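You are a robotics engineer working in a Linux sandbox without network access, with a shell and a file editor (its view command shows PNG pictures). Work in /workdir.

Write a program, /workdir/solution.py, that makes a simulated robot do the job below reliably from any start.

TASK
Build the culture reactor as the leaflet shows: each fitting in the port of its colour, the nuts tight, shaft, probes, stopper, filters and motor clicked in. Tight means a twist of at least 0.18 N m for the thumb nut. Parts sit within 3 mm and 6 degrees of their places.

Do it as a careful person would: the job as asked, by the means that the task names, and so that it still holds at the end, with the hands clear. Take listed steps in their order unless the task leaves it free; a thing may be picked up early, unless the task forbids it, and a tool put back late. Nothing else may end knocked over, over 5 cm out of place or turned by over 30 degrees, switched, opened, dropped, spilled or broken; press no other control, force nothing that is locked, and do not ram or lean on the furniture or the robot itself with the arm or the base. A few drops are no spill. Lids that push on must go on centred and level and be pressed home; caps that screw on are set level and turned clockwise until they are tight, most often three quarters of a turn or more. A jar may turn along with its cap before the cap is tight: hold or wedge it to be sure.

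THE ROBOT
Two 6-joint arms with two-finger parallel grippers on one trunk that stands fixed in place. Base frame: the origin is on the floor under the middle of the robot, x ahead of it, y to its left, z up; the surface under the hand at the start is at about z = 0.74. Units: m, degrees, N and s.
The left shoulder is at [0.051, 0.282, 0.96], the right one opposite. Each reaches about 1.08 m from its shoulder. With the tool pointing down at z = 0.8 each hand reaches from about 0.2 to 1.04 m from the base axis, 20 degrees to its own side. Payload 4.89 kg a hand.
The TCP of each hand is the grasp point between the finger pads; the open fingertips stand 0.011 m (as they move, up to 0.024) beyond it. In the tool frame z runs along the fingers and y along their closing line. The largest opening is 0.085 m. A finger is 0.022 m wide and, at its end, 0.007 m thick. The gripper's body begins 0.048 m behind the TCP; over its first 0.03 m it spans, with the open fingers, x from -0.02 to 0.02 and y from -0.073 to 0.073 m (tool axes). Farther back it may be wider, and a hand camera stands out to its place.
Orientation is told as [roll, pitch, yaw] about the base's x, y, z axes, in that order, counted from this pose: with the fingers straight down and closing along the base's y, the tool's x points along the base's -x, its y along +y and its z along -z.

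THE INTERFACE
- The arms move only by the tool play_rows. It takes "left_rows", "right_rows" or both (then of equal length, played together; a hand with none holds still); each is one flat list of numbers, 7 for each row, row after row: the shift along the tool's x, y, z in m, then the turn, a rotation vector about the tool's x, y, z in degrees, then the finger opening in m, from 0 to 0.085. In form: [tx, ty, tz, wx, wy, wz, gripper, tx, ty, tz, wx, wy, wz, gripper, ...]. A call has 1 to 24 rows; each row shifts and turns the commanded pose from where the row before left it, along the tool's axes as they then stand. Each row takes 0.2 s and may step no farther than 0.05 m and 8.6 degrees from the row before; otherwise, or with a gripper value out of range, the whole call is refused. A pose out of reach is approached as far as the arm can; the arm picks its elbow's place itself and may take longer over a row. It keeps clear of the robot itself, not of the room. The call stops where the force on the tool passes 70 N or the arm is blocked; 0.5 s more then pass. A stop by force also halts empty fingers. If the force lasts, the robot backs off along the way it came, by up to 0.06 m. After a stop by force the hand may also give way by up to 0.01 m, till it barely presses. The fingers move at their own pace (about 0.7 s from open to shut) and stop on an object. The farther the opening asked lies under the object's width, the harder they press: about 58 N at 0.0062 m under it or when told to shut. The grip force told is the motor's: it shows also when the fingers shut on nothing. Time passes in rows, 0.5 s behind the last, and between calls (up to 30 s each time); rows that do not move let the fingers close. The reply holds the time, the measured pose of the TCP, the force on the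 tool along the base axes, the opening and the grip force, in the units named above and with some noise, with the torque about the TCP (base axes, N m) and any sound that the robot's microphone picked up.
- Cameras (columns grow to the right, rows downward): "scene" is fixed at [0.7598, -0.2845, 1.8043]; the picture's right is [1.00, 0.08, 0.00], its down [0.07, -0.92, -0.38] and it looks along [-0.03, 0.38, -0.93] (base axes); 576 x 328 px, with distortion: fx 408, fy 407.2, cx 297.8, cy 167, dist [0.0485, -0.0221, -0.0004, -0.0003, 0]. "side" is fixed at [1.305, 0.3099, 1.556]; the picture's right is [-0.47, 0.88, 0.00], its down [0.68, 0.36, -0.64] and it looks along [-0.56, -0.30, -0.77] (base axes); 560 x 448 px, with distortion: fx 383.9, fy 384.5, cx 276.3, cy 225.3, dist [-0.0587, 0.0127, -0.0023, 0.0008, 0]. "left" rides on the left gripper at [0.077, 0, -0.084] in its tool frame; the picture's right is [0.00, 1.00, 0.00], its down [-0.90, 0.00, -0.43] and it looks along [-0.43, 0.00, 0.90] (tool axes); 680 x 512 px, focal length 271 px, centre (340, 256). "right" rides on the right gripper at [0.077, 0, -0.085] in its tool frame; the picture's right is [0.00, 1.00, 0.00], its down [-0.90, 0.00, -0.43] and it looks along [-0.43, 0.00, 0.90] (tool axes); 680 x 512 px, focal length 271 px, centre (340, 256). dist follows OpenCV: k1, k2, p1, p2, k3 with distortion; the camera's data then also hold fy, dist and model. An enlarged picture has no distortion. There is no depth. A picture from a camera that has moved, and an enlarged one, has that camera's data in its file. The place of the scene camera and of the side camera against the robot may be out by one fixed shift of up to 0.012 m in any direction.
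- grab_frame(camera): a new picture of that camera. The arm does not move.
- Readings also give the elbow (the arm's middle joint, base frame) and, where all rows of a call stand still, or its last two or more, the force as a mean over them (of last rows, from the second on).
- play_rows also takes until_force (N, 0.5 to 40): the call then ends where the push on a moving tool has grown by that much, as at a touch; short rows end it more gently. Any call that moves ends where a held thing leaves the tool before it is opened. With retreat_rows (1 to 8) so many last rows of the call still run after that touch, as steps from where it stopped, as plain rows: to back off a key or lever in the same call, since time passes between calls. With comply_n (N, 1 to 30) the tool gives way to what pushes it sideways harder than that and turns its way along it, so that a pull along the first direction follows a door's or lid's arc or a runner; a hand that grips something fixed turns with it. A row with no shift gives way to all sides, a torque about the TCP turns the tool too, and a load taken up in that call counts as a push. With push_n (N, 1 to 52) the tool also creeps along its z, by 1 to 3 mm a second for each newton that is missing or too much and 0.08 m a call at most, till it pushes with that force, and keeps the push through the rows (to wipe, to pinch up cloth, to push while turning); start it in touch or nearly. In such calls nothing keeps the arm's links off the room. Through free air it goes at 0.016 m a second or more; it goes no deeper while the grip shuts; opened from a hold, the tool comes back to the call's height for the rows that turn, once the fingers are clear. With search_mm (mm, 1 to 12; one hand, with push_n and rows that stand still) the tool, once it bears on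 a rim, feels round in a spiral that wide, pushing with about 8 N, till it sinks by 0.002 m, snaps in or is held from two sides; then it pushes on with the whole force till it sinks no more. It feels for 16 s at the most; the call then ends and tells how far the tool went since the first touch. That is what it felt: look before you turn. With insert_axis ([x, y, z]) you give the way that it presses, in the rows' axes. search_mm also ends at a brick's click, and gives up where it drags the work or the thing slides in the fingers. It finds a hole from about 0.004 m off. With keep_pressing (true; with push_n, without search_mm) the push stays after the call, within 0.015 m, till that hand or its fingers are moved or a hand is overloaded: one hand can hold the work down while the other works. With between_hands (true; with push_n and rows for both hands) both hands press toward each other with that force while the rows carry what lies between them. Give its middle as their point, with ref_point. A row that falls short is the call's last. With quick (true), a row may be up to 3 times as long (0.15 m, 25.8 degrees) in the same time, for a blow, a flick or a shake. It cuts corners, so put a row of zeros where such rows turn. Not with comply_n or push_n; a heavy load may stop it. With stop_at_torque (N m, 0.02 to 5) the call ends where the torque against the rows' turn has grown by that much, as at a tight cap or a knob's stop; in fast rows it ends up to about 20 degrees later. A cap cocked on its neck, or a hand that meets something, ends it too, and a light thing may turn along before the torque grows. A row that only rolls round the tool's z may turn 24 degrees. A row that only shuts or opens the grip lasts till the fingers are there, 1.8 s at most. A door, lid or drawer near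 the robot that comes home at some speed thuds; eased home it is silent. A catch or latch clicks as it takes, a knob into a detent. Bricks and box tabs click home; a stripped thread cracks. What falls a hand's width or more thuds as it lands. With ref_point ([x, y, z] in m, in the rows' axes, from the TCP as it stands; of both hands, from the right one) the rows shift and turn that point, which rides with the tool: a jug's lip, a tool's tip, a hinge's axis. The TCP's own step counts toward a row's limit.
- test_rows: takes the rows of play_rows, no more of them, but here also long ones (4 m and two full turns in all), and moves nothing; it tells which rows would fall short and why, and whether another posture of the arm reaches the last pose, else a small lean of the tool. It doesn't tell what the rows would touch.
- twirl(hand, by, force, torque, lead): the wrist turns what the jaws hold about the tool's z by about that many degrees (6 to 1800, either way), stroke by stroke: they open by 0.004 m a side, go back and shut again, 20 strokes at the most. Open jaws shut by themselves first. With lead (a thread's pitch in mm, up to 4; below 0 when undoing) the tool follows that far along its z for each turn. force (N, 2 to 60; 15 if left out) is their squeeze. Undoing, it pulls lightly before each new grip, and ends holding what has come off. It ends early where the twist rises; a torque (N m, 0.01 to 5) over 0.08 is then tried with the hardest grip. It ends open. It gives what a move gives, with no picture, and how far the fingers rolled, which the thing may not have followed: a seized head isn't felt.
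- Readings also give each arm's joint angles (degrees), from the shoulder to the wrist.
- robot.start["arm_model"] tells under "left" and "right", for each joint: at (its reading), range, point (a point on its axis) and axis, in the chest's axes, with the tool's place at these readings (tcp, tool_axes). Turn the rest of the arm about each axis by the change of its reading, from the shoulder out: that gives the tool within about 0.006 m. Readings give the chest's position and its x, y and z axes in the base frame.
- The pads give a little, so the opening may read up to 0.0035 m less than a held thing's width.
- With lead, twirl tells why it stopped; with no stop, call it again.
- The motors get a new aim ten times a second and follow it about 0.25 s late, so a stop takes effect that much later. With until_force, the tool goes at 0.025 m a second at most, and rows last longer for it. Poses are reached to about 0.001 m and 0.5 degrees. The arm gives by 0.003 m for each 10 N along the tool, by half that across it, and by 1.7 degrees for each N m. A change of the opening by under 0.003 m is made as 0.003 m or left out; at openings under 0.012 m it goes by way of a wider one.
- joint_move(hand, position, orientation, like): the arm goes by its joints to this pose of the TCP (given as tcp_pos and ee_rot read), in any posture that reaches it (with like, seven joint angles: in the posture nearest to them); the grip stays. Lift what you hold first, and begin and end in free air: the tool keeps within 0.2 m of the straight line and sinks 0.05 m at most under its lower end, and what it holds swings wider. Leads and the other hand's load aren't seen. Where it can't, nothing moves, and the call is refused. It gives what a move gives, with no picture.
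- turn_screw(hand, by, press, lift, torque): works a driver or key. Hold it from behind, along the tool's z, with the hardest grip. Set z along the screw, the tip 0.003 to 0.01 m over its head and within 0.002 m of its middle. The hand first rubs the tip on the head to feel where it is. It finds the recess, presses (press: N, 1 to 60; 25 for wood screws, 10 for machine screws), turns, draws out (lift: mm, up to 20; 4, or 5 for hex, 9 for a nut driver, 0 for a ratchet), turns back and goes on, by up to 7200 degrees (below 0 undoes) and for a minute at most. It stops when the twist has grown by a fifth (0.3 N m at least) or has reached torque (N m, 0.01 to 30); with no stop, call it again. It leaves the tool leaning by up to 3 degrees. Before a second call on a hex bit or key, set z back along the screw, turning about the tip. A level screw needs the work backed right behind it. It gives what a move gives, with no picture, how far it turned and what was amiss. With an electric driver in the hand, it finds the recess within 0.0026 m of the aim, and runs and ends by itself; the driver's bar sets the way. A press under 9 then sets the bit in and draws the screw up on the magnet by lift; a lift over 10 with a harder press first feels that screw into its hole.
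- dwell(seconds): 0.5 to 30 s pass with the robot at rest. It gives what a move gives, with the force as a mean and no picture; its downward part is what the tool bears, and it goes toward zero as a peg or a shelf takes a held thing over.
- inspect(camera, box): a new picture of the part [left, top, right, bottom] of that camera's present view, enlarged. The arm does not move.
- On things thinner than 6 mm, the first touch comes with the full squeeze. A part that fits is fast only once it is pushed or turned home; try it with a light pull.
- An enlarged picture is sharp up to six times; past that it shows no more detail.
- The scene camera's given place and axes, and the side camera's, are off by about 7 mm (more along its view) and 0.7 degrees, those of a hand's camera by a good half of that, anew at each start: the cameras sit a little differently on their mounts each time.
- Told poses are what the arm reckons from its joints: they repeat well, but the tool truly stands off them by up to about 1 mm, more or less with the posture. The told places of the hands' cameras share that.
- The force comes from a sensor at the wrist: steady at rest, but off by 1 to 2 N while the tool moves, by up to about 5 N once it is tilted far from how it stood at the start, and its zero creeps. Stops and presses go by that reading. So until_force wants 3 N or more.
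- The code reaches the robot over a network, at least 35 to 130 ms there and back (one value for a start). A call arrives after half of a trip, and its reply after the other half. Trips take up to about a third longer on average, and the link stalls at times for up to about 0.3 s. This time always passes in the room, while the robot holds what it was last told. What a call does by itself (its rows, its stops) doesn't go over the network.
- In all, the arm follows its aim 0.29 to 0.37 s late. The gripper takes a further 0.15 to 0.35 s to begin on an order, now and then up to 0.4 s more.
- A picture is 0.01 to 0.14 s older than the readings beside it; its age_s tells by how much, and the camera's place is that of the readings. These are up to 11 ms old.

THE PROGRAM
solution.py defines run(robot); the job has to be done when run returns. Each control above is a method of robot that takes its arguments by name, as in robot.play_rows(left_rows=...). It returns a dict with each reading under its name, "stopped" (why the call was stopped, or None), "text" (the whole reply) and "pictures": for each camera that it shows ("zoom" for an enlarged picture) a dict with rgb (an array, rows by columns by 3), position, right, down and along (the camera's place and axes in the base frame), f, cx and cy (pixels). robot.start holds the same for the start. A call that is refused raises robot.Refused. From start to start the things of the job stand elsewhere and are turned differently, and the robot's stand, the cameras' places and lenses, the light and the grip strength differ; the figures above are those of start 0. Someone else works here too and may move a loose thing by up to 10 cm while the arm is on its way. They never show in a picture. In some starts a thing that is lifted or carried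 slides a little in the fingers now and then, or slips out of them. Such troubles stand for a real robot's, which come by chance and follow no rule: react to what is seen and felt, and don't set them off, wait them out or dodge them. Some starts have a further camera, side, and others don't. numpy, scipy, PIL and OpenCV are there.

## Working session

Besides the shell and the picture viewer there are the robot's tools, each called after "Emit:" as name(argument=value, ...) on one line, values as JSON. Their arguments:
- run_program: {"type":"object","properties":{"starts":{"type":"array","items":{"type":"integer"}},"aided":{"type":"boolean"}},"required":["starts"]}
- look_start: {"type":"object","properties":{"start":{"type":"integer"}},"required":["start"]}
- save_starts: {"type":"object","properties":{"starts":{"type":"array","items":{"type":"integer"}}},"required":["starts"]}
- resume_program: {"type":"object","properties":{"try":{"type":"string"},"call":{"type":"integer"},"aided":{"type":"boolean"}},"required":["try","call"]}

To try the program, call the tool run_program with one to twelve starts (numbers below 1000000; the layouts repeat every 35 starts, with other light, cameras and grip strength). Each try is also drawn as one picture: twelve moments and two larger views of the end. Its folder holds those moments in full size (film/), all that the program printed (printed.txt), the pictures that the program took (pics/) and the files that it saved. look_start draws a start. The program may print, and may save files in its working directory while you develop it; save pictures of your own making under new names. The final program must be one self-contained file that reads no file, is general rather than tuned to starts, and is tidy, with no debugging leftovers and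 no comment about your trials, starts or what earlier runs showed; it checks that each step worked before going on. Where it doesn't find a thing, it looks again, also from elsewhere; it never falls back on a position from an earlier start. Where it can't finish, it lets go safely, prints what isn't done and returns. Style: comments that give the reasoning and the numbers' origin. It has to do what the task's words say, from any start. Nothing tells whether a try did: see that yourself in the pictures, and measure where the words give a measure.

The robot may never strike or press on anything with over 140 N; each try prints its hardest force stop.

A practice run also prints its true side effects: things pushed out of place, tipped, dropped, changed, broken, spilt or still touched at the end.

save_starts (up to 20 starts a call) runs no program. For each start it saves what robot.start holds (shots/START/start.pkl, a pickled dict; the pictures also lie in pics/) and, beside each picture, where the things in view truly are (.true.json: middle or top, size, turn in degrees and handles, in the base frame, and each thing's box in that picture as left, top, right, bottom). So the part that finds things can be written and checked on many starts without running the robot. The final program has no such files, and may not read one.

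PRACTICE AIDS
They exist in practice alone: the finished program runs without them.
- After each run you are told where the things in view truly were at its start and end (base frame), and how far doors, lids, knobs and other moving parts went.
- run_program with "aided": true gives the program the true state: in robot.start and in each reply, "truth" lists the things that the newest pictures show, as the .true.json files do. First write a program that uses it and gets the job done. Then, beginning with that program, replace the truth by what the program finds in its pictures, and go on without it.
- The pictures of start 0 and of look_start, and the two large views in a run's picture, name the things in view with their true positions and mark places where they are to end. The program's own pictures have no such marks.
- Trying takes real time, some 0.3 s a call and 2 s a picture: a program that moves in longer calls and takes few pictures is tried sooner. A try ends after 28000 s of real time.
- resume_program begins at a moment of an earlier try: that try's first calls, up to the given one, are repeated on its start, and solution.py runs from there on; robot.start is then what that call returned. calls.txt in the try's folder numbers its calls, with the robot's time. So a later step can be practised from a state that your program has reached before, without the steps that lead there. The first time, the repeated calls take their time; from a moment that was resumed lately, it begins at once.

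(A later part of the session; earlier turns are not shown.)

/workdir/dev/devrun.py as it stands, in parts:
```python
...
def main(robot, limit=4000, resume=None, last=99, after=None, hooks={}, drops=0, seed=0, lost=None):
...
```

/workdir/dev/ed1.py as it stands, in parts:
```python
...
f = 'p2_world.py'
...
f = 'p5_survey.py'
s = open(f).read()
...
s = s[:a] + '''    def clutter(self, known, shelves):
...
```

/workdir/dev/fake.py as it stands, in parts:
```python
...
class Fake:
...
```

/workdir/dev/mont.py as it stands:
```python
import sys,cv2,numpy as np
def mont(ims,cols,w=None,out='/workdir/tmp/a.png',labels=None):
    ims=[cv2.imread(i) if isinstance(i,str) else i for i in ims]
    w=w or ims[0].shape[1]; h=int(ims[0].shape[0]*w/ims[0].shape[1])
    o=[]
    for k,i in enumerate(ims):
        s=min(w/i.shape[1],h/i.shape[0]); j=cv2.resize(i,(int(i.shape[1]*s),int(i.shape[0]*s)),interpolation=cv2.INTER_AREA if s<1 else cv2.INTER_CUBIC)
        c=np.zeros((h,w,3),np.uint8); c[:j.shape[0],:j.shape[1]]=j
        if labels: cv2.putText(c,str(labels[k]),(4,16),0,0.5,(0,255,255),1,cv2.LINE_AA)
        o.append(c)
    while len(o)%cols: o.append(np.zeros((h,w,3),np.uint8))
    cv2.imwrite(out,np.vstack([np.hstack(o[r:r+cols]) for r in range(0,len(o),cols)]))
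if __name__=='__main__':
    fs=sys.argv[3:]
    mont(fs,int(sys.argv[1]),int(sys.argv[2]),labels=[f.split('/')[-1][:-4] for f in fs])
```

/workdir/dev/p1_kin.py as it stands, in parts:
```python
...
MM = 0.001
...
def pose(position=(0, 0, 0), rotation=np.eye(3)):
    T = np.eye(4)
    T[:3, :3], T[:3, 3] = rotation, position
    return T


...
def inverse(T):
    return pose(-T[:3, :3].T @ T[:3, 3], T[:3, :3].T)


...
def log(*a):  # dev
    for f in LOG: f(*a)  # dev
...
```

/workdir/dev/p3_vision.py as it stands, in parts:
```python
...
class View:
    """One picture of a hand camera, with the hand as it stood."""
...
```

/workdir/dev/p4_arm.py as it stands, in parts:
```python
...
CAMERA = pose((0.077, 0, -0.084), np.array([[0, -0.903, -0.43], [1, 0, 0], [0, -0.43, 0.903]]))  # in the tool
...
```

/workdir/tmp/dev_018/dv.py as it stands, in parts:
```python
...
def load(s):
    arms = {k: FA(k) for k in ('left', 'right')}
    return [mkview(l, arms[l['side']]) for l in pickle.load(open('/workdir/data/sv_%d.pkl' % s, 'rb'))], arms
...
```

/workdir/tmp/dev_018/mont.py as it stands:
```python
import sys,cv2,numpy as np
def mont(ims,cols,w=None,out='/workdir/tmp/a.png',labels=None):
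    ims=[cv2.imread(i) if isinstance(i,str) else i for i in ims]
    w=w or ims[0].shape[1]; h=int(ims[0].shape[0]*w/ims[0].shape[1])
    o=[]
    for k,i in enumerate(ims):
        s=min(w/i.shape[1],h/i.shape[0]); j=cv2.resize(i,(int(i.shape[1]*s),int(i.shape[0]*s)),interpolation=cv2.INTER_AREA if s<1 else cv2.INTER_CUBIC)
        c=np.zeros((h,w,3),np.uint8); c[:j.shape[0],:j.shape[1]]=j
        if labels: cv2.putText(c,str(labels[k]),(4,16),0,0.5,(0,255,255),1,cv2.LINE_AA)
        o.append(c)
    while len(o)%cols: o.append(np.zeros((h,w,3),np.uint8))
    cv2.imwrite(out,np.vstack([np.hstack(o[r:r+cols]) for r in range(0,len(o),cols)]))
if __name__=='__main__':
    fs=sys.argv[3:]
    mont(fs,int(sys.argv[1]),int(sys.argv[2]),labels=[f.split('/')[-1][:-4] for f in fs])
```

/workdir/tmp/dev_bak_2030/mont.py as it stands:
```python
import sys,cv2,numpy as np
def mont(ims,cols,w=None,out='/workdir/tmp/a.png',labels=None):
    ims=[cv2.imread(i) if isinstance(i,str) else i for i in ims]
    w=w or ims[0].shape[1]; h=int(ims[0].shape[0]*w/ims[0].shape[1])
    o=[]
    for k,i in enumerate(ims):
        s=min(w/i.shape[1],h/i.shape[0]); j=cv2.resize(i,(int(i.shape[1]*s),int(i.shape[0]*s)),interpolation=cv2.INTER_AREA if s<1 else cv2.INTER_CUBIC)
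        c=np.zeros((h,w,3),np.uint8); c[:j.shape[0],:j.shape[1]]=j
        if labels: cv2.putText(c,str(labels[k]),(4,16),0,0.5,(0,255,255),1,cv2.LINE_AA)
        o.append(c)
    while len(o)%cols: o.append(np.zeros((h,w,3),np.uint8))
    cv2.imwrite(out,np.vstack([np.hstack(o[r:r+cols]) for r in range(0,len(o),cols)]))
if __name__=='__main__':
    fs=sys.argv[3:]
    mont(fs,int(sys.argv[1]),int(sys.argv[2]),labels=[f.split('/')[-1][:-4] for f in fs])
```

```bash
cd /workdir/dev; cat p5_survey.py
```

```text
from p4_arm import *


# ---------------------------------------------------------------- finding things on the bench

class Plan:
    """Several pictures laid over each other as seen from above. Only what lies at the chosen height coincides."""
    CELL = 3 * MM

    def __init__(self, views, low=(0.15, -0.65), high=(1.4, 0.7)):
        self.views, self.low = views, np.array(low[:2])
        self.size = tuple(int(n) for n in (np.array(high[:2]) - self.low) / self.CELL)
        self.chromas, self.layers = [view.chroma() for view in views], {}

    def laid(self, images, z):
        """The images, one for each view, on the level z, and where each of them reaches."""
        maps, masks = [], []
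        for view, image in zip(self.views, images):
            lens = np.array([[view.f, 0, view.centre[0]], [0, view.f, view.centre[1]], [0, 0, 1]])
            level = np.array([[self.CELL, 0, self.low[0]], [0, self.CELL, self.low[1]], [0, 0, z], [0, 0, 1]])
            H = lens @ inverse(view.T)[:3] @ level
            ahead = np.add.outer(H[2, 1] * np.arange(self.size[1]), H[2, 0] * np.arange(self.size[0])) + H[2, 2] > 0
            both = cv2.warpPerspective(np.dstack([image, np.ones(image.shape[:2], np.float32)]), H, self.size,
                                       flags=cv2.INTER_LINEAR | cv2.WARP_INVERSE_MAP)
            maps.append(both[..., :-1])
            masks.append((both[..., -1:] > 0.99) & ahead[..., None])
        return np.array(maps), np.array(masks)

    def mean(self, images, z):
        maps, masks = self.laid(images, z)
        return (maps * masks).sum(0) / np.maximum(masks.sum(0), min(2, len(maps))).astype(np.float32)

    def colour(self, name, z):
        """How much each place looks like that colour; 'bench' is any bluish, 'other' any other colour."""
        if (name, z) not in self.layers:
            if name in COLOURS:
                images = [np.exp(-((c - np.float32(COLOURS[name])) ** 2).sum(2) / 0.18) for c in self.chromas]
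            else:
                # The bench fills over a fifth of what a camera has seen, and each camera has its own cast.
                blues = [(view.arm, c[..., 1] - c[..., 0]) for view, c in zip(self.views, self.chromas)]
                least = {arm: np.percentile([b[::8, ::8] for a, b in blues if a is arm], 85) - 0.15 for arm, _ in blues}
                images = [((blue > least[arm]) == (name == 'bench')).astype(np.float32) for arm, blue in blues]
            self.layers[name, z] = self.mean([cv2.GaussianBlur(i, (0, 0), 1.5) for i in images], z)[..., 0]
        return self.layers[name, z]

    def grain(self, z):
        """As View.grain, for edges that lie on that level."""
        if z not in self.layers:
            maps, masks = self.laid([view.blurred(0.9) for view in self.views], z)
            total, count = 0, 0
            for image, mask in zip(maps, masks):
                mask = cv2.erode(mask.astype(np.uint8), np.ones((3, 3)))[..., None]
                total, count = total + edge_grain(image, 0.05) * mask, count + mask
            self.layers[z] = cv2.GaussianBlur(total / np.maximum(count, 2).astype(np.float32), (0, 0), 0.7)
        return self.layers[z]

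    def cell(self, point):
        return (np.asarray(point)[..., :2] - self.low) / self.CELL

    def point(self, cell):
        return np.asarray(cell) * self.CELL + self.low

    def hunt(self, marks, yaws, allowed):
        """The best place and turn for a pattern. `marks(yaw)` lists its (map, offset, weight)."""
        x, y, w, h = cv2.boundingRect(allowed.astype(np.uint8))
        best = -np.inf, None
        for yaw in yaws:
            score = np.zeros((h, w), np.float32)
            for layer, offset, weight in marks(yaw):
                middle = np.array([x + (w - 1) / 2, y + (h - 1) / 2]) + np.round(offset[:2] / self.CELL)
                cv2.scaleAdd(cv2.getRectSubPix(layer, (w, h), middle), weight, score, score)
            _, top, _, (u, v) = cv2.minMaxLoc(score, allowed[y:y + h, x:x + w].astype(np.uint8))
            if top > best[0]:
                best = top, standing(*self.point((x + u, y + v)), yaw=yaw)
        return best[1]

    def hunt_colours(self, spots, yaws, allowed):
        def marks(yaw):
            return [(self.colour(colour, round(TABLE + p[2], 3)), turn(UP, yaw) @ p, 1 / len(spots)) for p, colour in spots]
        return self.hunt(marks, yaws, allowed)

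    def hunt_outline(self, corners, z, yaws, allowed):
        """As above, for a polygon of edges on one level."""
        grain = cv2.split(self.grain(z))
        sides = list(zip(corners, np.roll(corners, -1, 0)))
        points = [(a + (b - a) * k, bearing(b - a) + 90) for a, b in sides
                  for k in np.linspace(0.1, 0.9, round(np.linalg.norm(b - a) / 0.012))]

        def marks(yaw):
            return [(grain[k], turn(UP, yaw)[:2, :2] @ p, heading(2 * (normal + yaw))[k] / len(points))
                    for p, normal in points for k in (0, 1)]
        return self.hunt(marks, yaws, allowed)

    def area(self, polygon, grown=0.0):
        mask = np.zeros(self.size[::-1], np.uint8)
        cv2.fillConvexPoly(mask, cv2.convexHull(np.round(self.cell(polygon)).astype(np.int32)), 1)
        if grown > 0:
            return cv2.distanceTransform(1 - mask, cv2.DIST_L2, 3) * self.CELL <= grown
        return cv2.distanceTransform(mask, cv2.DIST_L2, 3) * self.CELL > -grown

    def bench(self):
        """The corners of the rectangle round the large bluish patches."""
        blue = cv2.morphologyEx((self.colour('bench', TABLE) > 0.6).astype(np.uint8), cv2.MORPH_OPEN, np.ones((7, 7)))
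        patches, _ = cv2.findContours(blue, cv2.RETR_EXTERNAL, cv2.CHAIN_APPROX_SIMPLE)
        least = max(map(cv2.contourArea, patches)) / 12
        return self.point(cv2.boxPoints(cv2.minAreaRect(np.concatenate([p for p in patches if cv2.contourArea(p) > least]))))

    def clutter(self, known, shelves):
        """Places on the shelves with edges that the known things do not account for, strongest first."""
        images, places = [], []
        for view in self.views:
            plain = plain_parts(view, shelves[0], known)
            detail = ((view.blurred(0.6) - view.blurred(2.4)) ** 2).sum(2)  # shadows are too soft to show in this
            image = np.dstack([plain * detail / (detail + 0.1 + 10 * np.median(detail[::4, ::4])), plain])
            images.append(cv2.GaussianBlur(image, (0, 0), 1.2))
        for shelf in shelves:
            z, allowed = shelf[0, 2], self.area(shelf)
            maps, masks = self.laid(images, z + 0.012)
            edges, seen = cv2.split(cv2.GaussianBlur((maps * masks).sum(0), (0, 0), 8 * MM / self.CELL))
            density = edges / np.maximum(seen, 1.5)
            if shelf is shelves[0]:  # neither the bench's grain counts, nor lines of 0.2 m or more along its sides
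                floor = np.median(density[allowed & (seen > 0.5)])
                for side in unit(np.diff(cv2.boxPoints(cv2.minAreaRect(np.float32(shelf[:, :2])))[:3], axis=0)):
                    ruler = cv2.line(np.zeros((67, 67), np.uint8), *np.int32(33.5 + np.outer((33, -33), side)).tolist(), 1)
                    density -= np.maximum(cv2.morphologyEx(density, cv2.MORPH_OPEN, ruler) - floor, 0)
            peaks = (density == cv2.dilate(density, np.ones((11, 11)))) & (density > floor + 0.15) & allowed
            places += [(density[v, u] - floor, np.r_[self.point((u, v)), z]) for v, u in np.argwhere(peaks)]
        self.strengths = sorted([round(float(s), 2) for s, _ in places], reverse=True)  # dev
        return [place for _, place in sorted(places, key=lambda place: -place[0])]


def plain_parts(view, bench, known):
    """Where the picture ought to show no edges: on the bench beside the known things, and on their broad tops."""
    plain = np.zeros(view.rgb.shape[:2], np.uint8)

    def paint(points, value):
        points = points[apply(inverse(view.T), points)[:, 2] > 0.03]
        if len(points):
            hull = cv2.convexHull(view.project(points).astype(np.int32))
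            cv2.polylines(cv2.fillConvexPoly(plain, hull, value), [hull], True, 0, 3)
    paint(bench, 1)
    for thing in sorted(known, key=lambda thing: (thing.shelf if thing.name in SHELVES else thing.skin)[:, 2].max()):
        paint(thing.skin, 0)
        if thing.name in SHELVES:
            paint(thing.shelf, 1)
            holes = [shift_grid(r, r / 4) + (x, y, z) for x, y, z, r in thing.shape.rims]
            for points in holes + [p for p in thing.shape.pieces if p[:, 2].max() > (SHELVES[thing.name] + 1) * MM]:
                paint(apply(thing.T, points), 0)
    for points in view.hand.shape.pieces:
        paint(apply(view.hand.T, points), 0)
    return cv2.erode(plain, np.ones((11, 11))).astype(np.float32)


BIG = ('base', 'rack', 'leaflet', 'head plate', 'holder')  # in the order in which they are hunted


def rectangle(length, width):
    return np.array([(-1, -1), (1, -1), (1, 1), (-1, 1)]) * [length / 2, width / 2]


def leaflet_spots():
    """Paper along the sheet's lower edge, bench before it and beside its ends."""
    along = np.linspace(-0.2, 0.2, 11)
    spots = [((x, 0.008, 0), 'other') for x in along] + [((x, -0.008, 0), 'bench') for x in along]
    for x, y in itertools.product((-1, 1), (0.02, 0.06, 0.1, 0.14)):
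        spots += [((x * 0.2, y, 0), 'other'), ((x * 0.22, y, 0), 'bench')]
    return [(np.array(p), colour) for p, colour in spots]


def hunt_big_things(views, world, lost):
    """Finds the large things roughly. Gives each in one piece with all that it carries."""
    plan, side = Plan(views), bearing(world.bench[1] - world.bench[0])
    squarely = [side + quarter + skew for quarter in (0, 90, 180, 270) for skew in (-6, -3, 0, 3, 6)]
    free, wholes = plan.area(world.bench), []
    for thing in world.apart_from(*lost):
        if thing.name in BIG:
            free[plan.area(thing.skin, 0.005)] = False

    def hunt(whole, others, allowed):
        """Hunts it by what stands out most, then turns and shifts it till its outline fits. Tells how well."""
        spots = [spot for spot in whole.shape.spots if spot[1] != 'black']
        if whole.name == 'leaflet':  # the bench's own edge looks much like the sheet's, so that is left out
            T = plan.hunt_colours(leaflet_spots(), squarely, allowed & plan.area(world.bench, -0.08))
            yaws, reach = (-1.5, 0, 1.5), 12 * MM
        elif len(spots) < 12:
            low, high = whole.shape.box
            T = plan.hunt_outline(rectangle(*(high - low)[:2]), TABLE + high[2], range(0, 180, 4), allowed)
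            yaws, reach = (-2, 0, 2, 178, 180, 182), 6 * MM
        else:
            T = plan.hunt_colours(spots, range(0, 360, 6), allowed)
            yaws, reach = (range(0, 360, 5), 2 * MM) if whole.name == 'base' else ((-4, 0, 4), 6 * MM)
        near = [view for view in views if view.inside(view.project(whole.moved(T).skin)).mean() > 0.1]
        whole.T = best_poses(whole, spins(T, yaws), near, others, shift_grid(reach, 2 * MM), 2 * MM)[0]
        return loose_agreement(whole, near, others, 8 * MM, 2 * MM)
    for thing in lost:
        (whole, others), allowed, trials = world.whole(thing), free.copy(), []
        for _ in range(4):  # what looks most like it may be something else
            trials.append((hunt(whole, [t for t in others if not t.lost], allowed), whole.T))
            allowed[plan.area(whole.T[None, :3, 3], 0.04)] = False
            if trials[-1][0] > 0.5:
                break
        score, whole.T = max(trials, key=lambda trial: trial[0])
        log('  hunt', thing.name, *['%.2f' % trial[0] for trial in trials])  # dev
        thing.lost = score < 0.35
        if not thing.lost:
            world.move(thing, whole.T)
            wholes.append(whole)
            free[plan.area(whole.skin, 0.01)] = False
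    return wholes


def align_cameras(views, things):
    """Finds roughly how far the two cameras sit aside on their mounts: by as much as makes all pictures show
    each thing in one place. An offset of the camera shows as the opposite shift of the thing."""
    step, arms = 2 * MM, list({view.arm: None for view in views})
    field = np.mgrid[:1, -18:19, -18:19][::-1].reshape(3, -1).T * step
    asides, shifts = shift_grid(0.018, step), shift_grid(0.016, step)
    unlikely = 0.01 * (np.linalg.norm(asides, axis=1) / 0.005) ** 2  # against metres of outline that fit
    total = -np.add.outer(unlikely, unlikely)
    for thing in things:
        scores = {arm: np.zeros((len(shifts), len(asides)), np.float32) for arm in arms}
        for view in views:
            score, length = agreement(thing, [view], [t for t in things if t is not thing], field, step)
            seen = shifts[:, None] - asides @ view.T[:3, :3].T
            scores[view.arm] += sample(np.float32(length * score.reshape(37, 37)), seen[..., :2] / step + 18)
        total += functools.reduce(np.maximum, map(np.add.outer, *scores.values()))
    for arm, k in zip(arms, np.unravel_index(total.argmax(), total.shape)):
        arm.camera_fix = arm.camera_fix @ pose(asides[k])


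def find_big_things(views, world):
    """Checks the large things, and looks for those that are lost."""
    things = [thing for thing in map(world.one, BIG) if thing.lost or not thing.carrier]
    for thing in things:
        thing.carrier = None
        if not thing.lost and thing.name != 'leaflet':
            whole, others = world.whole(thing)
            score, length = agreement(whole, views, others, tolerance=1.5 * MM)
            log('  check', thing.name, '%.2f' % score[0], mm(length))  # dev
            thing.lost = score[0] < 0.2
    lost = [thing for thing in things if thing.lost]
    if world.bench is None:
        world.bench = Plan(views).bench()
        align_cameras(views, [whole for whole in hunt_big_things(views, world, lost) if whole.name != 'leaflet'])
        world.bench = Plan(views).bench()
    wholes = hunt_big_things(views, world, lost)
    arms = [] if len(lost) < len(BIG) else list({view.arm: None for view in views})  # few things tell too little
    for _ in range(3 if arms else 1):  # a camera that sits far out along its view is only caught step by step
        refine({whole: freedom(5 * MM, yaw=3) for whole in wholes}, views, [], np.array([8, 6, 4, 2.5, 1.5, 1]) * MM, arms)
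    for whole in wholes:
        world.move(world.one(whole.name), whole.T)


def poses_on(place, kind, tilts):
    """The part's poses with its middle over the place and its lowest point on that level: for each tilt of its
    axis, turned all round in steps that move its outline by some 6 mm."""
    step = next(a for a in (15, 10, 6, 4) if math.radians(a) * kind.shape.ball[1] < 6 * MM or a == 4)
    poses = []
    for tilt in tilts:
        upright = not 5 < tilt < 175
        for spin in range(0, 1 if upright else kind.period or 1, 20):
            rest = kind.rest(tilt, spin)
            poses += [standing(*place, yaw) @ rest for yaw in range(0, kind.period or step if upright else 360, step)]
    return poses


def nearest_views(views, point, others, count):
    """The views that show the point best."""
    def shows(view):
        return view.inside(view.project(point), 0.025 / view.pixel(point)) and view.unhidden(point[None], others)[0]
    return sorted(filter(shows, views), key=lambda view: angle(view.T[:3, 3] - point, UP))[:count]


def credible(thing, views, others):
    """How far a good fit may be believed, from 0 to 1. Only an upright part can reach into another thing: in a
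    hole. And a lying rod fits any long edge, but then it fits as well when shifted along by half its length."""
    if thing.tilt < 15:
        return 1
    depths = [t.shape.distance(apply(inverse(t.T), thing.skin), MM).min() for t in others if not t.lost]
    if min(thing.skin[:, 2].min() - TABLE, *depths, 0) < -4 * MM:
        return 0
    if thing.tilt > 155:
        return 1
    shifts = np.outer((0, 0.5, -0.5), thing.kind.length * thing.T[:3, 2])
    here, *along = agreement(thing, views, others, shifts, 0.8 * MM)[0]
    return np.clip(3 * (1 - max(along) / max(here, 0.01)), 0, 1)


def evidence(thing, views, others):
    """How much speaks for a part: what its agreement has over that of a wrong part on the same spot, weighted by
    the length of its outline."""
    score, length = agreement(thing, views, others, tolerance=0.6 * MM)
    return (score[0] * credible(thing, views, others) - 0.25) * math.sqrt(length)


def fit_part(name, poses, views, others, reach, leaning=False):
    """The part in the best of the poses, shifted by up to `reach`. A rough fit may favour the wrong tilt, so the
    best poses of each tilt are refined. A leaning part may also tilt further and lie higher."""
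    model, trials = Thing(name, KINDS[name].shape, poses[0]), []
    for _, group in itertools.groupby(poses, lambda T: round(T[2, 2], 3)):
        group = list(group)
        step = max(1.5 * MM, reach / 16) / (2 if len(group) == 1 else 1)  # end-on, one rim is easily taken for the next
        for T in best_poses(model, group, views, others, shift_grid(reach, step), 0.8 * step)[:min(len(group) // 8 + 1, 4)]:
            trials.append(model.moved(T))
            room = freedom(2 * MM, 3 * MM, 6, 6) if leaning else freedom(2 * MM, yaw=6)
            refine({trials[-1]: room}, views, others, (3 * MM, 2 * MM, 1 * MM) if leaning else (2 * MM, 1 * MM))
    return max(trials, key=lambda trial: evidence(trial, views, others))


def holes_for(thing, world):
    """The free holes that the part could stand in: what they are in, and its pose there."""
    rack, holder = world.one('rack'), world.one('holder')
    if thing.name == 'filter':  # on its cone, 10 mm from its end
        return [(holder, holder.T @ pose(np.array([x, 0, HOLDER_TOP - 10]) * MM)) for x, _ in HOLDER_HOLES]
    taken = [t.T[:3, 3] for t in world.things if t.carrier is rack and not t.lost]
    holes = [rack.T @ rack_place(name) for name in RACK if thing.name in RACK]
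    return [(rack, T) for T in holes if all(flat_distance(T[:3, 3], place) > 0.01 for place in taken)]


def find_small_parts(views, world, loose):
    """Checks the loose parts, and looks for those that are lost: where they last were, in holes, and on the bench
    as the kit is laid out. Gives those that it found."""
    def trial(name, poses, point, reach, carrier=None):
        near = nearest_views(views, point, known, 3)
        seen = fit_part(name, poses, near, known, reach)
        seen.carrier = carrier
        return evidence(seen, near, known), seen

    def in_place(thing, carrier, T):
        return trial(thing.name, [T], thing.moved(T).middle + thing.shape.ball[1] * UP, 3 * MM, carrier)
    known = [t for t in world.things[1:] if not t.lost and t not in loose]
    for thing in loose:
        thing.lost = thing.lost or in_place(thing, None, thing.T)[0] < 0.03
    wanted, known, plan = [t for t in world.things if t.lost], [t for t in world.things[1:] if not t.lost], Plan(views)
    trials = [in_place(t, *where) for t in wanted for where in [(t.carrier, t.T), *holes_for(t, world)]]
    for place, name in itertools.product(plan.clutter(known, world.shelves()[:1])[:30], {t.name for t in wanted}):
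        kind = KINDS[name]
        poses = poses_on(place, kind, kind.rests[:1] if name in RACK else [kind.tilt])
        trials.append(trial(name, poses, place + 0.012 * UP, max(16 * MM, kind.length / 2)))
    trials = sorted([trial for trial in trials if trial[0] > 0.03], key=lambda trial: -trial[0])

    @functools.cache
    def apart(a, b):
        return a.shape.distance(apply(inverse(a.T), b.middle[None]), 0.01)[0] > 8 * MM

    def consistent(first):
        chosen = []
        for gain, seen in [first, *trials]:
            missing = sum(t.name == seen.name for t in wanted) - sum(t.name == seen.name for _, t in chosen)
            if missing and all(apart(other, seen) for _, other in chosen):
                chosen.append((gain, seen))
        return chosen
    # The hub of an impeller may fit the sleeve better than the sleeve does, so it is the sum that counts.
    for gain, seen in max(map(consistent, trials), key=lambda chosen: sum(gain for gain, _ in chosen), default=[]):
        thing = next(t for t in wanted if t.lost and t.name == seen.name)
        thing.T, thing.carrier, thing.lost = seen.T, seen.carrier, False
        log('  found', thing.name, mm(thing.middle), 'tilt %.0f gain %.3f' % (thing.tilt, gain))  # dev
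    return [t for t in wanted if not t.lost]
```

```bash
cd /workdir/runs/042_start176; ls pics | grep png | tr '\n' ' ' | cut -c1-1500; echo; awk '$1>=300 && $1<=400' calls.txt | grep -n inspect | head -20
```

```text
000_left.png 000_right.png 000_scene.png 000_side.png 007_zoom.png 011_zoom.png 015_zoom.png 018_zoom.png 022_zoom.png 025_zoom.png 029_zoom.png 034_zoom.png 038_zoom.png 041_zoom.png 045_zoom.png 049_zoom.png 052_zoom.png 056_zoom.png 060_zoom.png 064_zoom.png 072_zoom.png 083_zoom.png 087_zoom.png 095_zoom.png 105_zoom.png 118_zoom.png 122_zoom.png 125_zoom.png 130_zoom.png 133_zoom.png 137_zoom.png 140_zoom.png 149_zoom.png 151_zoom.png 164_zoom.png 169_zoom.png 172_zoom.png 180_zoom.png 182_zoom.png 190_zoom.png 195_zoom.png 201_zoom.png 209_zoom.png 211_zoom.png 219_zoom.png 224_zoom.png 228_zoom.png 235_zoom.png 237_zoom.png 245_zoom.png 250_zoom.png 254_zoom.png 264_zoom.png 266_zoom.png 273_zoom.png 278_zoom.png 281_zoom.png 288_zoom.png 290_zoom.png 305_zoom.png 310_zoom.png 313_zoom.png 318_zoom.png 321_zoom.png 325_zoom.png 328_zoom.png 331_zoom.png 334_zoom.png 337_zoom.png 341_zoom.png 345_zoom.png 348_zoom.png 351_zoom.png 354_zoom.png 357_zoom.png 360_zoom.png 364_zoom.png 367_zoom.png 371_zoom.png 374_zoom.png 378_zoom.png 382_zoom.png 385_zoom.png 388_zoom.png 391_zoom.png 394_zoom.png 398_zoom.png 401_zoom.png 404_zoom.png 408_zoom.png 411_zoom.png 414_zoom.png 417_zoom.png 420_zoom.png 424_zoom.png 428_zoom.png 431_zoom.png 435_zoom.png 438_zoom.png 441_zoom.png 446_zoom.png 449_zoom.png 452_zoom.png 455_zoom.png 458_zoom.png 461_zoom.png 465_zoom.png 468_zoom.png 472_zoom.png 475_zoom.png 479_zoom.png 482_zoom.png 485_zoom.png 488_zoom.png 492_zoom.png 495

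2:301 526.7 s inspect
5:304 530.5 s inspect
8:307 534.6 s inspect
11:310 537.6 s inspect
14:313 541.2 s inspect
17:316 544.8 s inspect
20:319 548.0 s inspect
23:322 563.6 s inspect
26:325 568.0 s inspect
30:329 576.8 s inspect
33:332 580.0 s inspect
37:336 589.4 s inspect
40:339 592.5 s inspect
43:342 595.5 s inspect
46:345 599.1 s inspect
49:348 603.1 s inspect
52:351 606.4 s inspect
56:355 615.4 s inspect
59:358 619.2 s inspect
62:361 623.3 s inspect
```

```bash
cd /workdir/runs/042_start176; sed -n 275,302p calls.txt | tr '\n' ';'; cat printed.txt | head -3; cd /workdir/dev; P=../runs/042_start176/pics; ./py mont.py 3 520 $P/264_zoom.png $P/266_zoom.png $P/273_zoom.png $P/281_zoom.png $P/288_zoom.png $P/290_zoom.png $P/305_zoom.png $P/348_zoom.png $P/351_zoom.png
```

```text
275 489.0 s play_rows;276 490.1 s play_rows;277 493.3 s play_rows;278 494.2 s play_rows;279 494.3 s inspect;280 497.3 s play_rows;281 498.3 s play_rows;282 498.4 s inspect;283 501.3 s play_rows;284 502.3 s play_rows;285 502.4 s inspect;286 504.5 s play_rows;287 505.5 s play_rows;288 505.5 s inspect;289 508.1 s play_rows;290 509.1 s play_rows;291 509.2 s inspect;292 511.9 s play_rows;293 512.9 s play_rows;294 513.0 s inspect;295 515.2 s play_rows;296 516.1 s play_rows;297 516.2 s inspect;298 521.0 s play_rows;299 524.8 s play_rows;300 526.6 s play_rows;301 526.7 s inspect;302 529.5 s play_rows;thumb nut, attempt 1: the fingers met something on their way to the thumb nut
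thumb nut, attempt 2: 'base'
thumb nut, attempt 3: 'base'
```

View /workdir/tmp/a.png

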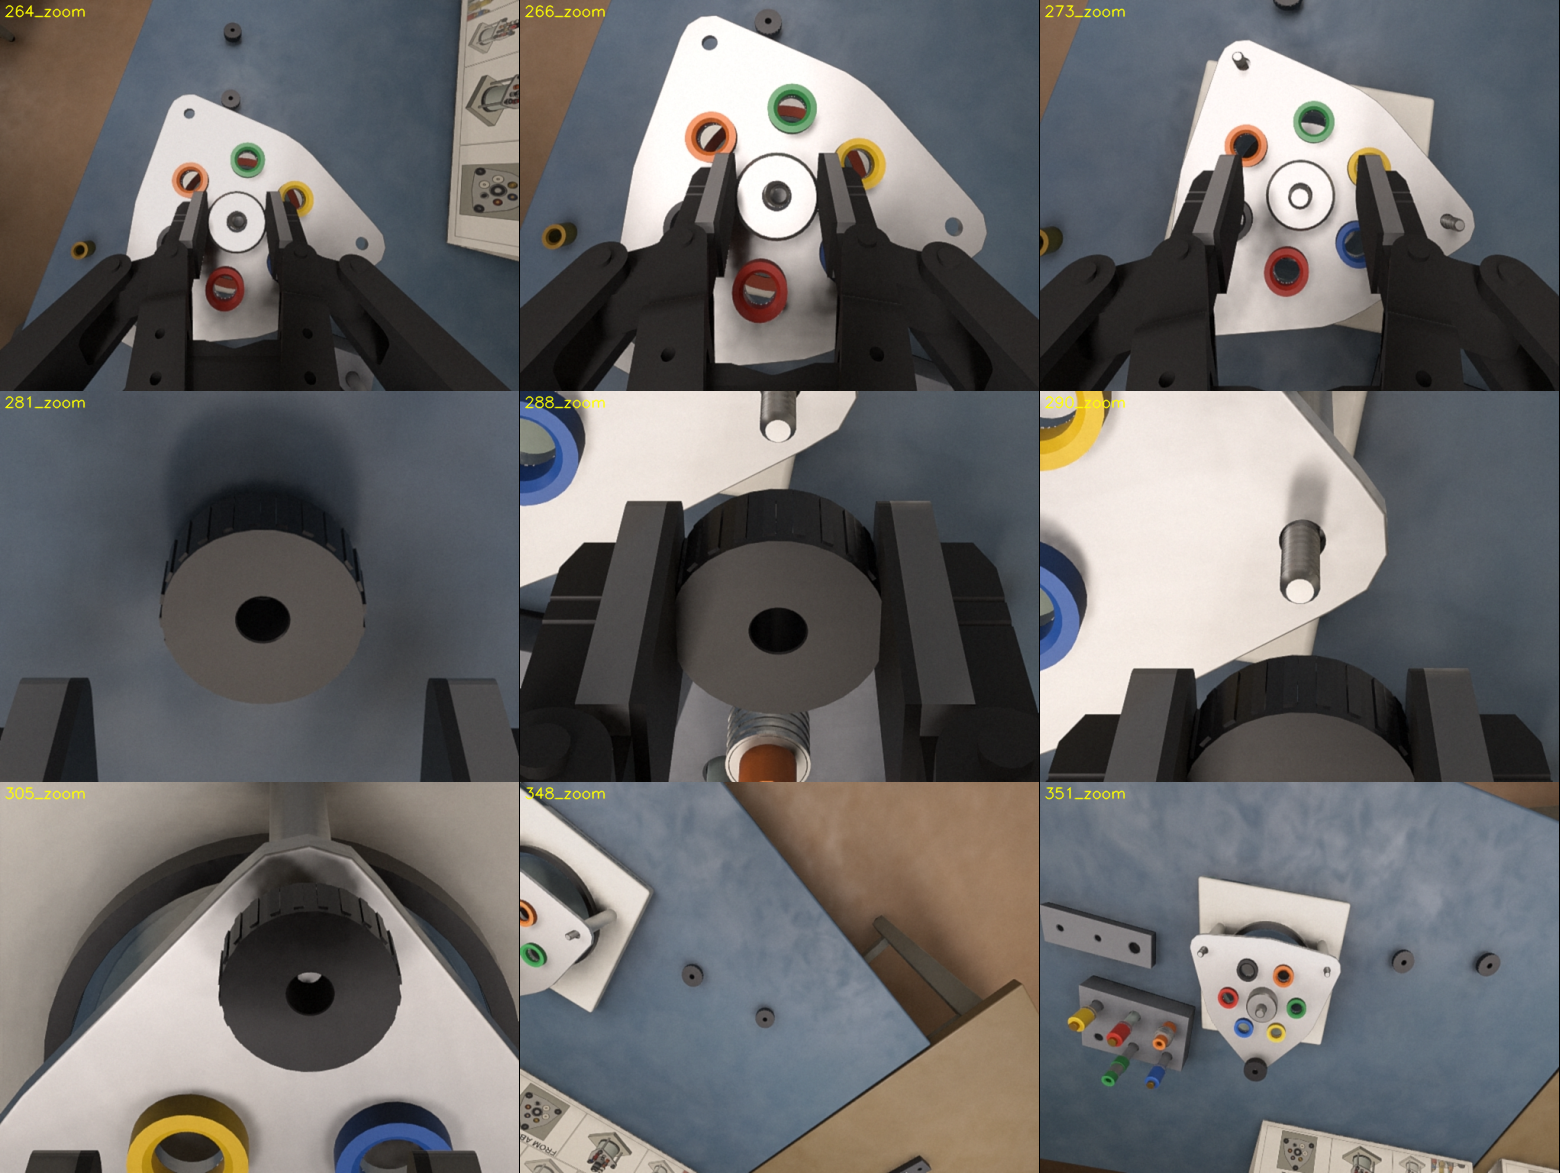

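```bash
cd /workdir/runs/042_start176; python - <<'E'
import glob
pics = sorted(int(f.split('/')[-1][:3]) for f in glob.glob('pics/*_zoom.png'))
L = [l.split() for l in open('calls.txt')]
ins = [l[0] for l in L if 'inspect' in l]
m = dict(zip(pics, ins)); print(len(pics), len(ins), {k: m[k] for k in (273, 281, 288, 290, 305, 310, 313)})
a, b = int(m[288]), int(m[310])
for l in L[a-2:b]: print(' '.join(l))
E
cat pics/305_zoom.json | head -c 600
```

```text
172 172 {273: '237', 281: '244', 288: '251', 290: '253', 305: '267', 310: '271', 313: '274'}
250 426.9 s play_rows
251 427.0 s inspect
252 428.2 s play_rows
253 428.3 s inspect
254 430.1 s play_rows
255 431.4 s play_rows
256 432.8 s play_rows
257 450.7 s play_rows
258 451.7 s play_rows
259 453.9 s play_rows
260 455.4 s play_rows
261 461.2 s play_rows
262 463.8 s play_rows
263 464.9 s play_rows
264 466.5 s play_rows
265 468.3 s play_rows
266 469.2 s play_rows
267 469.3 s inspect
268 475.1 s play_rows
269 477.7 s play_rows
270 478.6 s play_rows
271 478.7 s inspect
{"position": [0.9316, 0.055, 1.0378], "right": [-0.5976, -0.8018, -0.0038], "down": [-0.7262, 0.5391, 0.4266], "along": [-0.34, 0.2576, -0.9044], "f": 1611.9, "cx": 354.9, "cy": 244.1, "age_s": 0.041}
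```

```bash
cd /workdir/dev; cat p3_vision.py
```

```text
from p2_world import *


# ---------------------------------------------------------------- pictures

# Colours as (log R/G, log B/G), read from pictures of the kit; light and cameras shift them by up to about 0.2.
COLOURS = {'red': (1.2, -0.1), 'blue': (-0.75, 0.7), 'yellow': (0.17, -1.25), 'green': (-0.95, -0.75),
           'orange': (0.63, -0.7), 'gasket': (0.8, -0.42), 'black': (0.0, 0.0)}


def sample(image, uv):
    """Values between pixels; 0 outside the picture."""
    flat = uv.reshape(-1, 2).astype(np.float32)
    rows = np.resize(flat, (len(flat) // 1024 + 1, 1024, 2))  # OpenCV takes no very long single row
    values = cv2.remap(image, rows, None, cv2.INTER_LINEAR).reshape(-1, *image.shape[2:])
    return values[:len(flat)].reshape(*uv.shape[:-1], *image.shape[2:])


def slopes(image):
    return cv2.Scharr(image, -1, 1, 0, scale=1 / 32), cv2.Scharr(image, -1, 0, 1, scale=1 / 32)


def edge_grain(image, noise):
    """Edge strength (0 to 1) times the cosine and the sine of twice the edge normal's direction, and the strength
    itself. In the first two, edges that run any way at random average to 0."""
    gx, gy = slopes(image)
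    xx, yy, xy = (cv2.transform(product, np.ones((1, 3))) for product in (gx * gx, gy * gy, gx * gy))
    return cv2.merge([value / (xx + yy + np.float32(noise)) for value in (xx - yy, 2 * xy, xx + yy)])


class View:
    """One picture of a hand camera, with the hand as it stood."""

    def __init__(self, picture, arm):
        u, _, vt = np.linalg.svd(np.stack([picture['right'], picture['down'], picture['along']], 1))
        self.told, self.arm = pose(picture['position'], u @ vt), arm
        self.f, self.centre = picture['f'], np.array([picture['cx'], picture['cy']])
        self.rgb, self.size = picture['rgb'], np.array(picture['rgb'].shape[1::-1])
        self.hand = Thing('hand', hand_shape(round(arm.opening / MM)), arm.at)
        self.grains = {}

    @property
    def T(self):
        return self.told @ self.arm.camera_fix

    def project(self, points):
        seen = apply(inverse(self.T), points)
        return seen[..., :2] / np.maximum(seen[..., 2:], 0.01) * self.f + self.centre

    def inside(self, uv, border=0):
        return ((uv > border) & (uv < self.size - 1 - border)).all(-1)

    def pixel(self, point):
        """The size of a pixel at that point."""
        return max(apply(inverse(self.T), point)[2], 0.05) / self.f

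    def image(self):
        """The root of the brightness, whose noise is much the same in light and shade."""
        return cv2.GaussianBlur(np.sqrt(self.rgb.astype(np.float32) + 4), (0, 0), 0.8)

    def blurred(self, sigma):
        return cv2.GaussianBlur(self.image, (0, 0), sigma)

    def chroma(self):
        logs = np.log(cv2.GaussianBlur(self.rgb, (0, 0), 1).astype(np.float32) + 8)
        return logs[..., [0, 2]] - logs[..., [1]]

    def grain(self, level):
        """The edges at 1 / 2^level of the picture's size, and the slope that counts as half an edge."""
        if level not in self.grains:
            image = self.image
            for _ in range(level):
                image = cv2.pyrDown(image)
            gx, gy = slopes(image)
            noise = max(8 * np.median((gx * gx + gy * gy)[::4, ::4].sum(2)), 0.02)
            self.grains[level] = cv2.GaussianBlur(edge_grain(image, noise), (0, 0), 0.7), math.sqrt(noise)
        return self.grains[level]

    def unhidden(self, points, things):
        eye, free = self.T[:3, 3], np.ones(len(points), bool)
        middle = points.mean(0)
        spread, way = np.linalg.norm(points - middle, axis=1).max(), unit(middle - eye)
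        for thing in [self.hand, *things]:
            if np.linalg.norm(np.cross(thing.middle - eye, way)) < thing.shape.ball[1] + spread:
                back = inverse(thing.T)
                slack = -1.5 * MM if thing is self.hand else 0.25 * MM
                free &= ~thing.shape.hides(apply(back, points), apply(back, eye), slack)
        return free

    def outline(self, thing, others, gap):
        """The thing's visible edge points, where they show, and the edges' normals there."""
        points, ways = thing.shape.outline(apply(inverse(thing.T), self.T[:3, 3]), gap)
        points, ways = apply(thing.T, points), ways @ thing.T[:3, :3].T
        uv = self.project(points)
        along = (self.project(points + 0.1 * MM * ways) - uv) * self.pixel(thing.middle) / (0.1 * MM)
        # A line that points nearly at the camera keeps fewer of its points, so that they do not crowd in the picture.
        tally = np.cumsum(np.minimum(2 * np.linalg.norm(along, axis=1), 1))
        keep = self.inside(uv, 3) & (np.diff(np.floor(tally + 0.5), prepend=0) > 0)
        if keep.any():
            keep[keep] = self.unhidden(points[keep], [thing, *others])
        return points[keep], uv[keep], unit(along[keep][:, ::-1] * [1, -1])


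def agreement(thing, views, others, shifts=np.zeros((1, 3)), tolerance=0.4 * MM):
    """For each shift of the thing: the share of its visible outline that runs along edges in the pictures,
    within about the tolerance. Also gives that outline's length."""
    total, count = np.zeros(len(shifts)), 0
    gap = max(min(thing.shape.ball[1] / 9, 4 * tolerance), 1.5 * MM)
    for view in views:
        points, _, normals = view.outline(thing, others, gap)
        if len(points):
            level = int(np.clip(round(math.log2(tolerance / view.pixel(thing.middle))), 0, 4))
            grain = sample(view.grain(level)[0], view.project(points + shifts[:, None]) / 2 ** level)
            nx, ny = normals.T
            total += grain[..., 0] @ (nx * nx - ny * ny) + grain[..., 1] @ (2 * nx * ny)
            count += len(points)
    return total / max(count, 12), count * gap / max(len(views), 1)


def shift_grid(reach, step, first=(1, 0, 0), second=(0, 1, 0)):
    k = np.arange(-math.ceil(reach / step), math.ceil(reach / step) + 1) * step
    a, b = np.meshgrid(k, k)
    near = np.hypot(a, b) < reach + step / 2
    return a[near][:, None] * first + b[near][:, None] * second


def loose_agreement(thing, views, others, reach, tolerance=0.4 * MM):
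    """The agreement if each picture may be out by up to `reach` on its own, as a camera's place on its mount is.
    A thing that is mostly hidden gets less."""
    shifts = shift_grid(reach, max(reach / 4, 0.8 * tolerance))
    trials = [agreement(thing, [view], others, shifts, tolerance) for view in views]
    seen = sum(length for _, length in trials)
    return sum(scores.max() * length for scores, length in trials) / max(seen, min(5 * thing.shape.ball[1], 0.2))


def best_poses(thing, poses, views, others, shifts, tolerance):
    """Each pose with the shift that suits it best; the best of them come first."""
    trials = []
    for T in poses:
        scores = agreement(thing.moved(T), views, others, shifts, tolerance)[0]
        trials.append((scores.max(), shifted(T, shifts[scores.argmax()])))
    return [T for _, T in sorted(trials, key=lambda trial: -trial[0])]


def edge_offsets(view, uv, normals, reach):
    """How many pixels along each normal the nearest good edge lies, and its weight."""
    steps = np.arange(-math.ceil(reach) - 2, math.ceil(reach) + 2.1, 0.5)
    profile = sample(view.image, uv[:, None] + steps[:, None] * normals[:, None])
    slope = np.linalg.norm(profile[:, 2:] - profile[:, :-2], axis=2)
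    steps, noise = steps[1:-1], view.grain(0)[1]
    peak = (slope[:, 1:-1] >= slope[:, :-2]) & (slope[:, 1:-1] >= slope[:, 2:])
    strength = slope[:, 1:-1] ** 2 / (slope[:, 1:-1] ** 2 + (2 * noise) ** 2) * peak
    k, i = (strength * np.exp(-0.5 * (steps[1:-1] / reach) ** 2)).argmax(1), np.arange(len(uv))
    a, b, c = slope[i, k], slope[i, k + 1], slope[i, k + 2]
    offset = steps[k + 1] + 0.25 * (a - c) / np.minimum(a - 2 * b + c, -1e-6)
    return offset, strength[i, k] * view.inside(uv, reach + 2)


def refine(freedoms, views, others, reaches, arms=()):
    """Moves things, and the cameras of the given arms on their mounts, till outlines lie on edges.
    `freedoms` gives for each thing a 6 x n matrix: the shifts and turns (about its middle) that it may make,
    each as large as it is likely to be. `reaches` are the distances over which edges are sought, in turn."""
    # The cameras are out by "a good half" of 7 mm and 0.7 degrees, says the robot's description.
    mount = np.diag([4 * MM] * 3 + [math.radians(0.4)] * 3)
    blocks = {**freedoms, **{arm: mount for arm in arms}}
    ends = np.cumsum([0] + [m.shape[1] for m in blocks.values()])
    place = {key: slice(a, b) for key, a, b in zip(blocks, ends, ends[1:])}
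    gone = np.zeros(ends[-1])
    for reach in reaches:
        rows, offsets, weights = [], [], []
        for view, thing in itertools.product(views, freedoms):
            rest = [t for t in [*others, *freedoms] if t is not thing]
            pixel = view.pixel(thing.middle)
            points, uv, normals = view.outline(thing, rest, max(min(thing.shape.ball[1] / 25, 7 * pixel), 0.7 * MM))
            if len(points) < 6:
                continue
            offset, weight = edge_offsets(view, uv, normals, max(reach / pixel, 1.5))
            seen = apply(inverse(view.T), points)
            pull = np.c_[normals, -(normals * seen[:, :2]).sum(1) / seen[:, 2]] * view.f * pixel / seen[:, 2:]
            row = np.zeros((len(points), ends[-1]))
            if view.arm in arms:
                row[:, place[view.arm]] = -np.c_[pull, np.cross(seen, pull)] @ mount
            pull = pull @ view.T[:3, :3].T
            row[:, place[thing]] = np.c_[pull, np.cross(points - thing.middle, pull)] @ freedoms[thing]
            # Neighbouring points err alike, so all of one outline count as some 25 of 0.12 mm or 0.4 pixels.
            error = max(0.12 * MM, 0.4 * pixel)
            rows.append(row / error)
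            offsets.append(offset * pixel / error)
            weights.append(np.c_[weight * min(1, 25 / len(points)), 0 * weight + max(reach / error / 3, 1)])
        if not rows:
            return
        J, e, (weight, scale) = np.concatenate(rows), np.concatenate(offsets), np.concatenate(weights).T
        step = np.zeros(ends[-1])
        for _ in range(6):
            w = weight / (1 + ((e - J @ step) / scale) ** 2)
            step = np.linalg.solve(J.T @ (w[:, None] * J) + np.eye(len(step)), J.T @ (w * e) - gone)
        gone += step
        for key, matrix in blocks.items():
            change = matrix @ step[place[key]]
            change = pose(change[:3], Rotation.from_rotvec(change[3:]).as_matrix())
            if key in freedoms:
                key.T = pose(key.middle) @ change @ pose(-key.middle) @ key.T
            else:
                key.camera_fix = key.camera_fix @ change


def freedom(across, up=0.0, yaw=0.0, tilt=0.0):
    """The freedom of a thing that rests on something level."""
    return np.diag([across, across, up, *np.radians([tilt, tilt, yaw])])
```

```bash
cd /workdir/dev; cat > rp.py <<'E'
"""replays the recorded pictures of a try through the program: rp.py RUN [last stage]"""
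import os, sys, glob, json
import devrun
from p7_job import *
from fake import Fake
run_name = sys.argv[1]; d = '/workdir/runs/%s/pics/' % run_name
pics = sorted(glob.glob(d + '*_zoom.png'), key=lambda f: int(os.path.basename(f).split('_')[0]))
class Out(BaseException): pass
def picture(s, box):
    if not pics: raise Out
    f = pics.pop(0); j = json.load(open(f[:-3] + 'json')); j['rgb'] = cv2.imread(f)[:, :, ::-1].copy()
    told = pose(j['position'], np.array([j['right'], j['down'], j['along']]).T); at = told @ inverse(CAMERA)
    at[:3, :3] = Rotation.from_matrix(at[:3, :3]).as_matrix()
    far = np.linalg.norm((at - s.at)[:3, 3])
    log('  pic', os.path.basename(f)[:-9], 'DIVERGED %.0f' % (far / MM) if far > .008 else '')
    if far < .008:
        s.at = at
        if s.held: s.held.T = s.at @ s.hold
    return View(j, s)
H = Hand; H.picture = picture; H.clicked = lambda s: s.heard == 'x'
pick, press, steer, tighten = H.pick, H.press, H.steer, H.tighten
def pk(s, t, g, v): F.width = t.kind.width; return pick(s, t, g, v)
def pr(s, t): press(s, t); s.heard = 'x'
H.pick, H.press = pk, pr; H.steer = lambda s, T, **k: steer(s, T, **k) or k.get('until_force') == 5
H.tighten = lambda s, n: (setattr(F, 'width', .026), tighten(s, n))
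F = Fake(int(run_name.split('start')[1]) % 35)
os.makedirs('/workdir/tmp/rp_' + run_name, exist_ok=True); os.chdir('/workdir/tmp/rp_' + run_name)
try: devrun.main(F, 550, last=int(sys.argv[2]) if sys.argv[2:] else 99)
except Out: pass
E
./py rp.py 042_start176 6 | head; grep -vE " (off|risen|down|stroke|pushed|touch|press) " ../log/rp_042_start176/log.txt | grep -vE "pic [0-9]+ $" | cut -c1-200 | tail -45
```

```text
thumb nut, attempt 1: the thumb nut is not in its seat
thumb nut, attempt 2: 'base'
thumb nut, attempt 3: 'base'
thumb nut, attempt 4: 'base'
thumb nut, attempt 5: 'base'
thumb nut, attempt 6: 'base'
thumb nut, attempt 7: 'base'
420/0s   pic 607 DIVERGED 660
422/0s   pic 610 DIVERGED 644
425/0s   pic 614 DIVERGED 365
427/0s   pic 617 DIVERGED 605
429/0s   pic 620 DIVERGED 505
431/0s   pic 623 DIVERGED 106
433/0s   pic 626 DIVERGED 455
435/0s   pic 630 DIVERGED 546
435/0s   check rack 0.54 1083.7
435/0s   check holder 0.77 384.0
435/0s   hunt base 0.05 0.04 0.04 0.10
437/0s   pic 633 DIVERGED 117
439/0s   pic 637 DIVERGED 518
442/0s   pic 640 DIVERGED 713
444/0s   pic 644 DIVERGED 640
444/0s TROUBLE 'base' all_parts
    trials = [in_place(t, *where) for t in wanted for where in [(t.carrier, t.T), *holes_for(t, world)]]
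              ~~~~~~~~^^^^^^^^^^^
  File "/workdir/dev/p5_survey.py", line 330, in in_place
    return trial(thing.name, [T], thing.moved(T).middle + thing.shape.ball[1] * UP, 3 * MM, carrier)
  File "/workdir/dev/p5_survey.py", line 325, in trial
    seen = fit_part(name, poses, near, known, reach)
  File "/workdir/dev/p5_survey.py", line 299, in fit_part
    model, trials = Thing(name, KINDS[name].shape, poses[0]), []
                                ~~~~~^^^^^^
KeyError: 'base'

447/0s   pic 647 DIVERGED 279
449/0s   pic 650 DIVERGED 482
451/0s   pic 653 DIVERGED 605
453/0s   pic 656 DIVERGED 505
455/0s   pic 660 DIVERGED 395
457/0s   pic 663 DIVERGED 712
459/0s   pic 666 DIVERGED 826
462/0s   pic 669 DIVERGED 278
464/0s   pic 672 DIVERGED 481
466/0s   pic 675 DIVERGED 605
468/0s   pic 678 DIVERGED 506
470/0s   pic 682 DIVERGED 207
472/0s   pic 685 DIVERGED 498
474/0s   pic 689 DIVERGED 575
474/0s   check rack 0.58 1181.1
474/0s   check holder 0.76 380.6
474/0s   hunt base 0.01 0.08 0.03 0.02
476/0s   pic 692 DIVERGED 117
```

```bash
cd /workdir/dev; grep -vE " (off|risen|down|stroke|pushed|touch|press) " ../log/rp_042_start176/log.txt | grep -vE "pic [0-9]+ $" | cut -c1-200 | awk '/hunt base/ && n++>3 {exit} {print}' | tail -62 | grep -v DIVERGED; grep -m3 DIVERGED ../log/rp_042_start176/log.txt
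```

```text
264/0s   check rack 0.58 1093.7
264/0s   check holder 0.79 330.4
264/0s   hunt base 0.04 0.10 0.08 0.05
273/0s TROUBLE 'base' all_parts
    trials = [in_place(t, *where) for t in wanted for where in [(t.carrier, t.T), *holes_for(t, world)]]
              ~~~~~~~~^^^^^^^^^^^
  File "/workdir/dev/p5_survey.py", line 330, in in_place
    return trial(thing.name, [T], thing.moved(T).middle + thing.shape.ball[1] * UP, 3 * MM, carrier)
  File "/workdir/dev/p5_survey.py", line 325, in trial
    seen = fit_part(name, poses, near, known, reach)
  File "/workdir/dev/p5_survey.py", line 299, in fit_part
    model, trials = Thing(name, KINDS[name].shape, poses[0]), []
                                ~~~~~^^^^^^
KeyError: 'base'

301/0s   check rack 0.59 1045.4
301/0s   check holder 0.77 379.8
301/0s   hunt base 0.15 0.02 0.06 0.03
310/0s TROUBLE 'base' all_parts
    trials = [in_place(t, *where) for t in wanted for where in [(t.carrier, t.T), *holes_for(t, world)]]
              ~~~~~~~~^^^^^^^^^^^
  File "/workdir/dev/p5_survey.py", line 330, in in_place
    return trial(thing.name, [T], thing.moved(T).middle + thing.shape.ball[1] * UP, 3 * MM, carrier)
  File "/workdir/dev/p5_survey.py", line 325, in trial
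    seen = fit_part(name, poses, near, known, reach)
  File "/workdir/dev/p5_survey.py", line 299, in fit_part
    model, trials = Thing(name, KINDS[name].shape, poses[0]), []
                                ~~~~~^^^^^^
KeyError: 'base'

330/0s   check rack 0.53 1096.7
330/0s   check holder 0.76 340.0
113/0s   pic 164 DIVERGED 25
176/0s   pic 250 DIVERGED 20
223/0s   pic 305 DIVERGED 17
```

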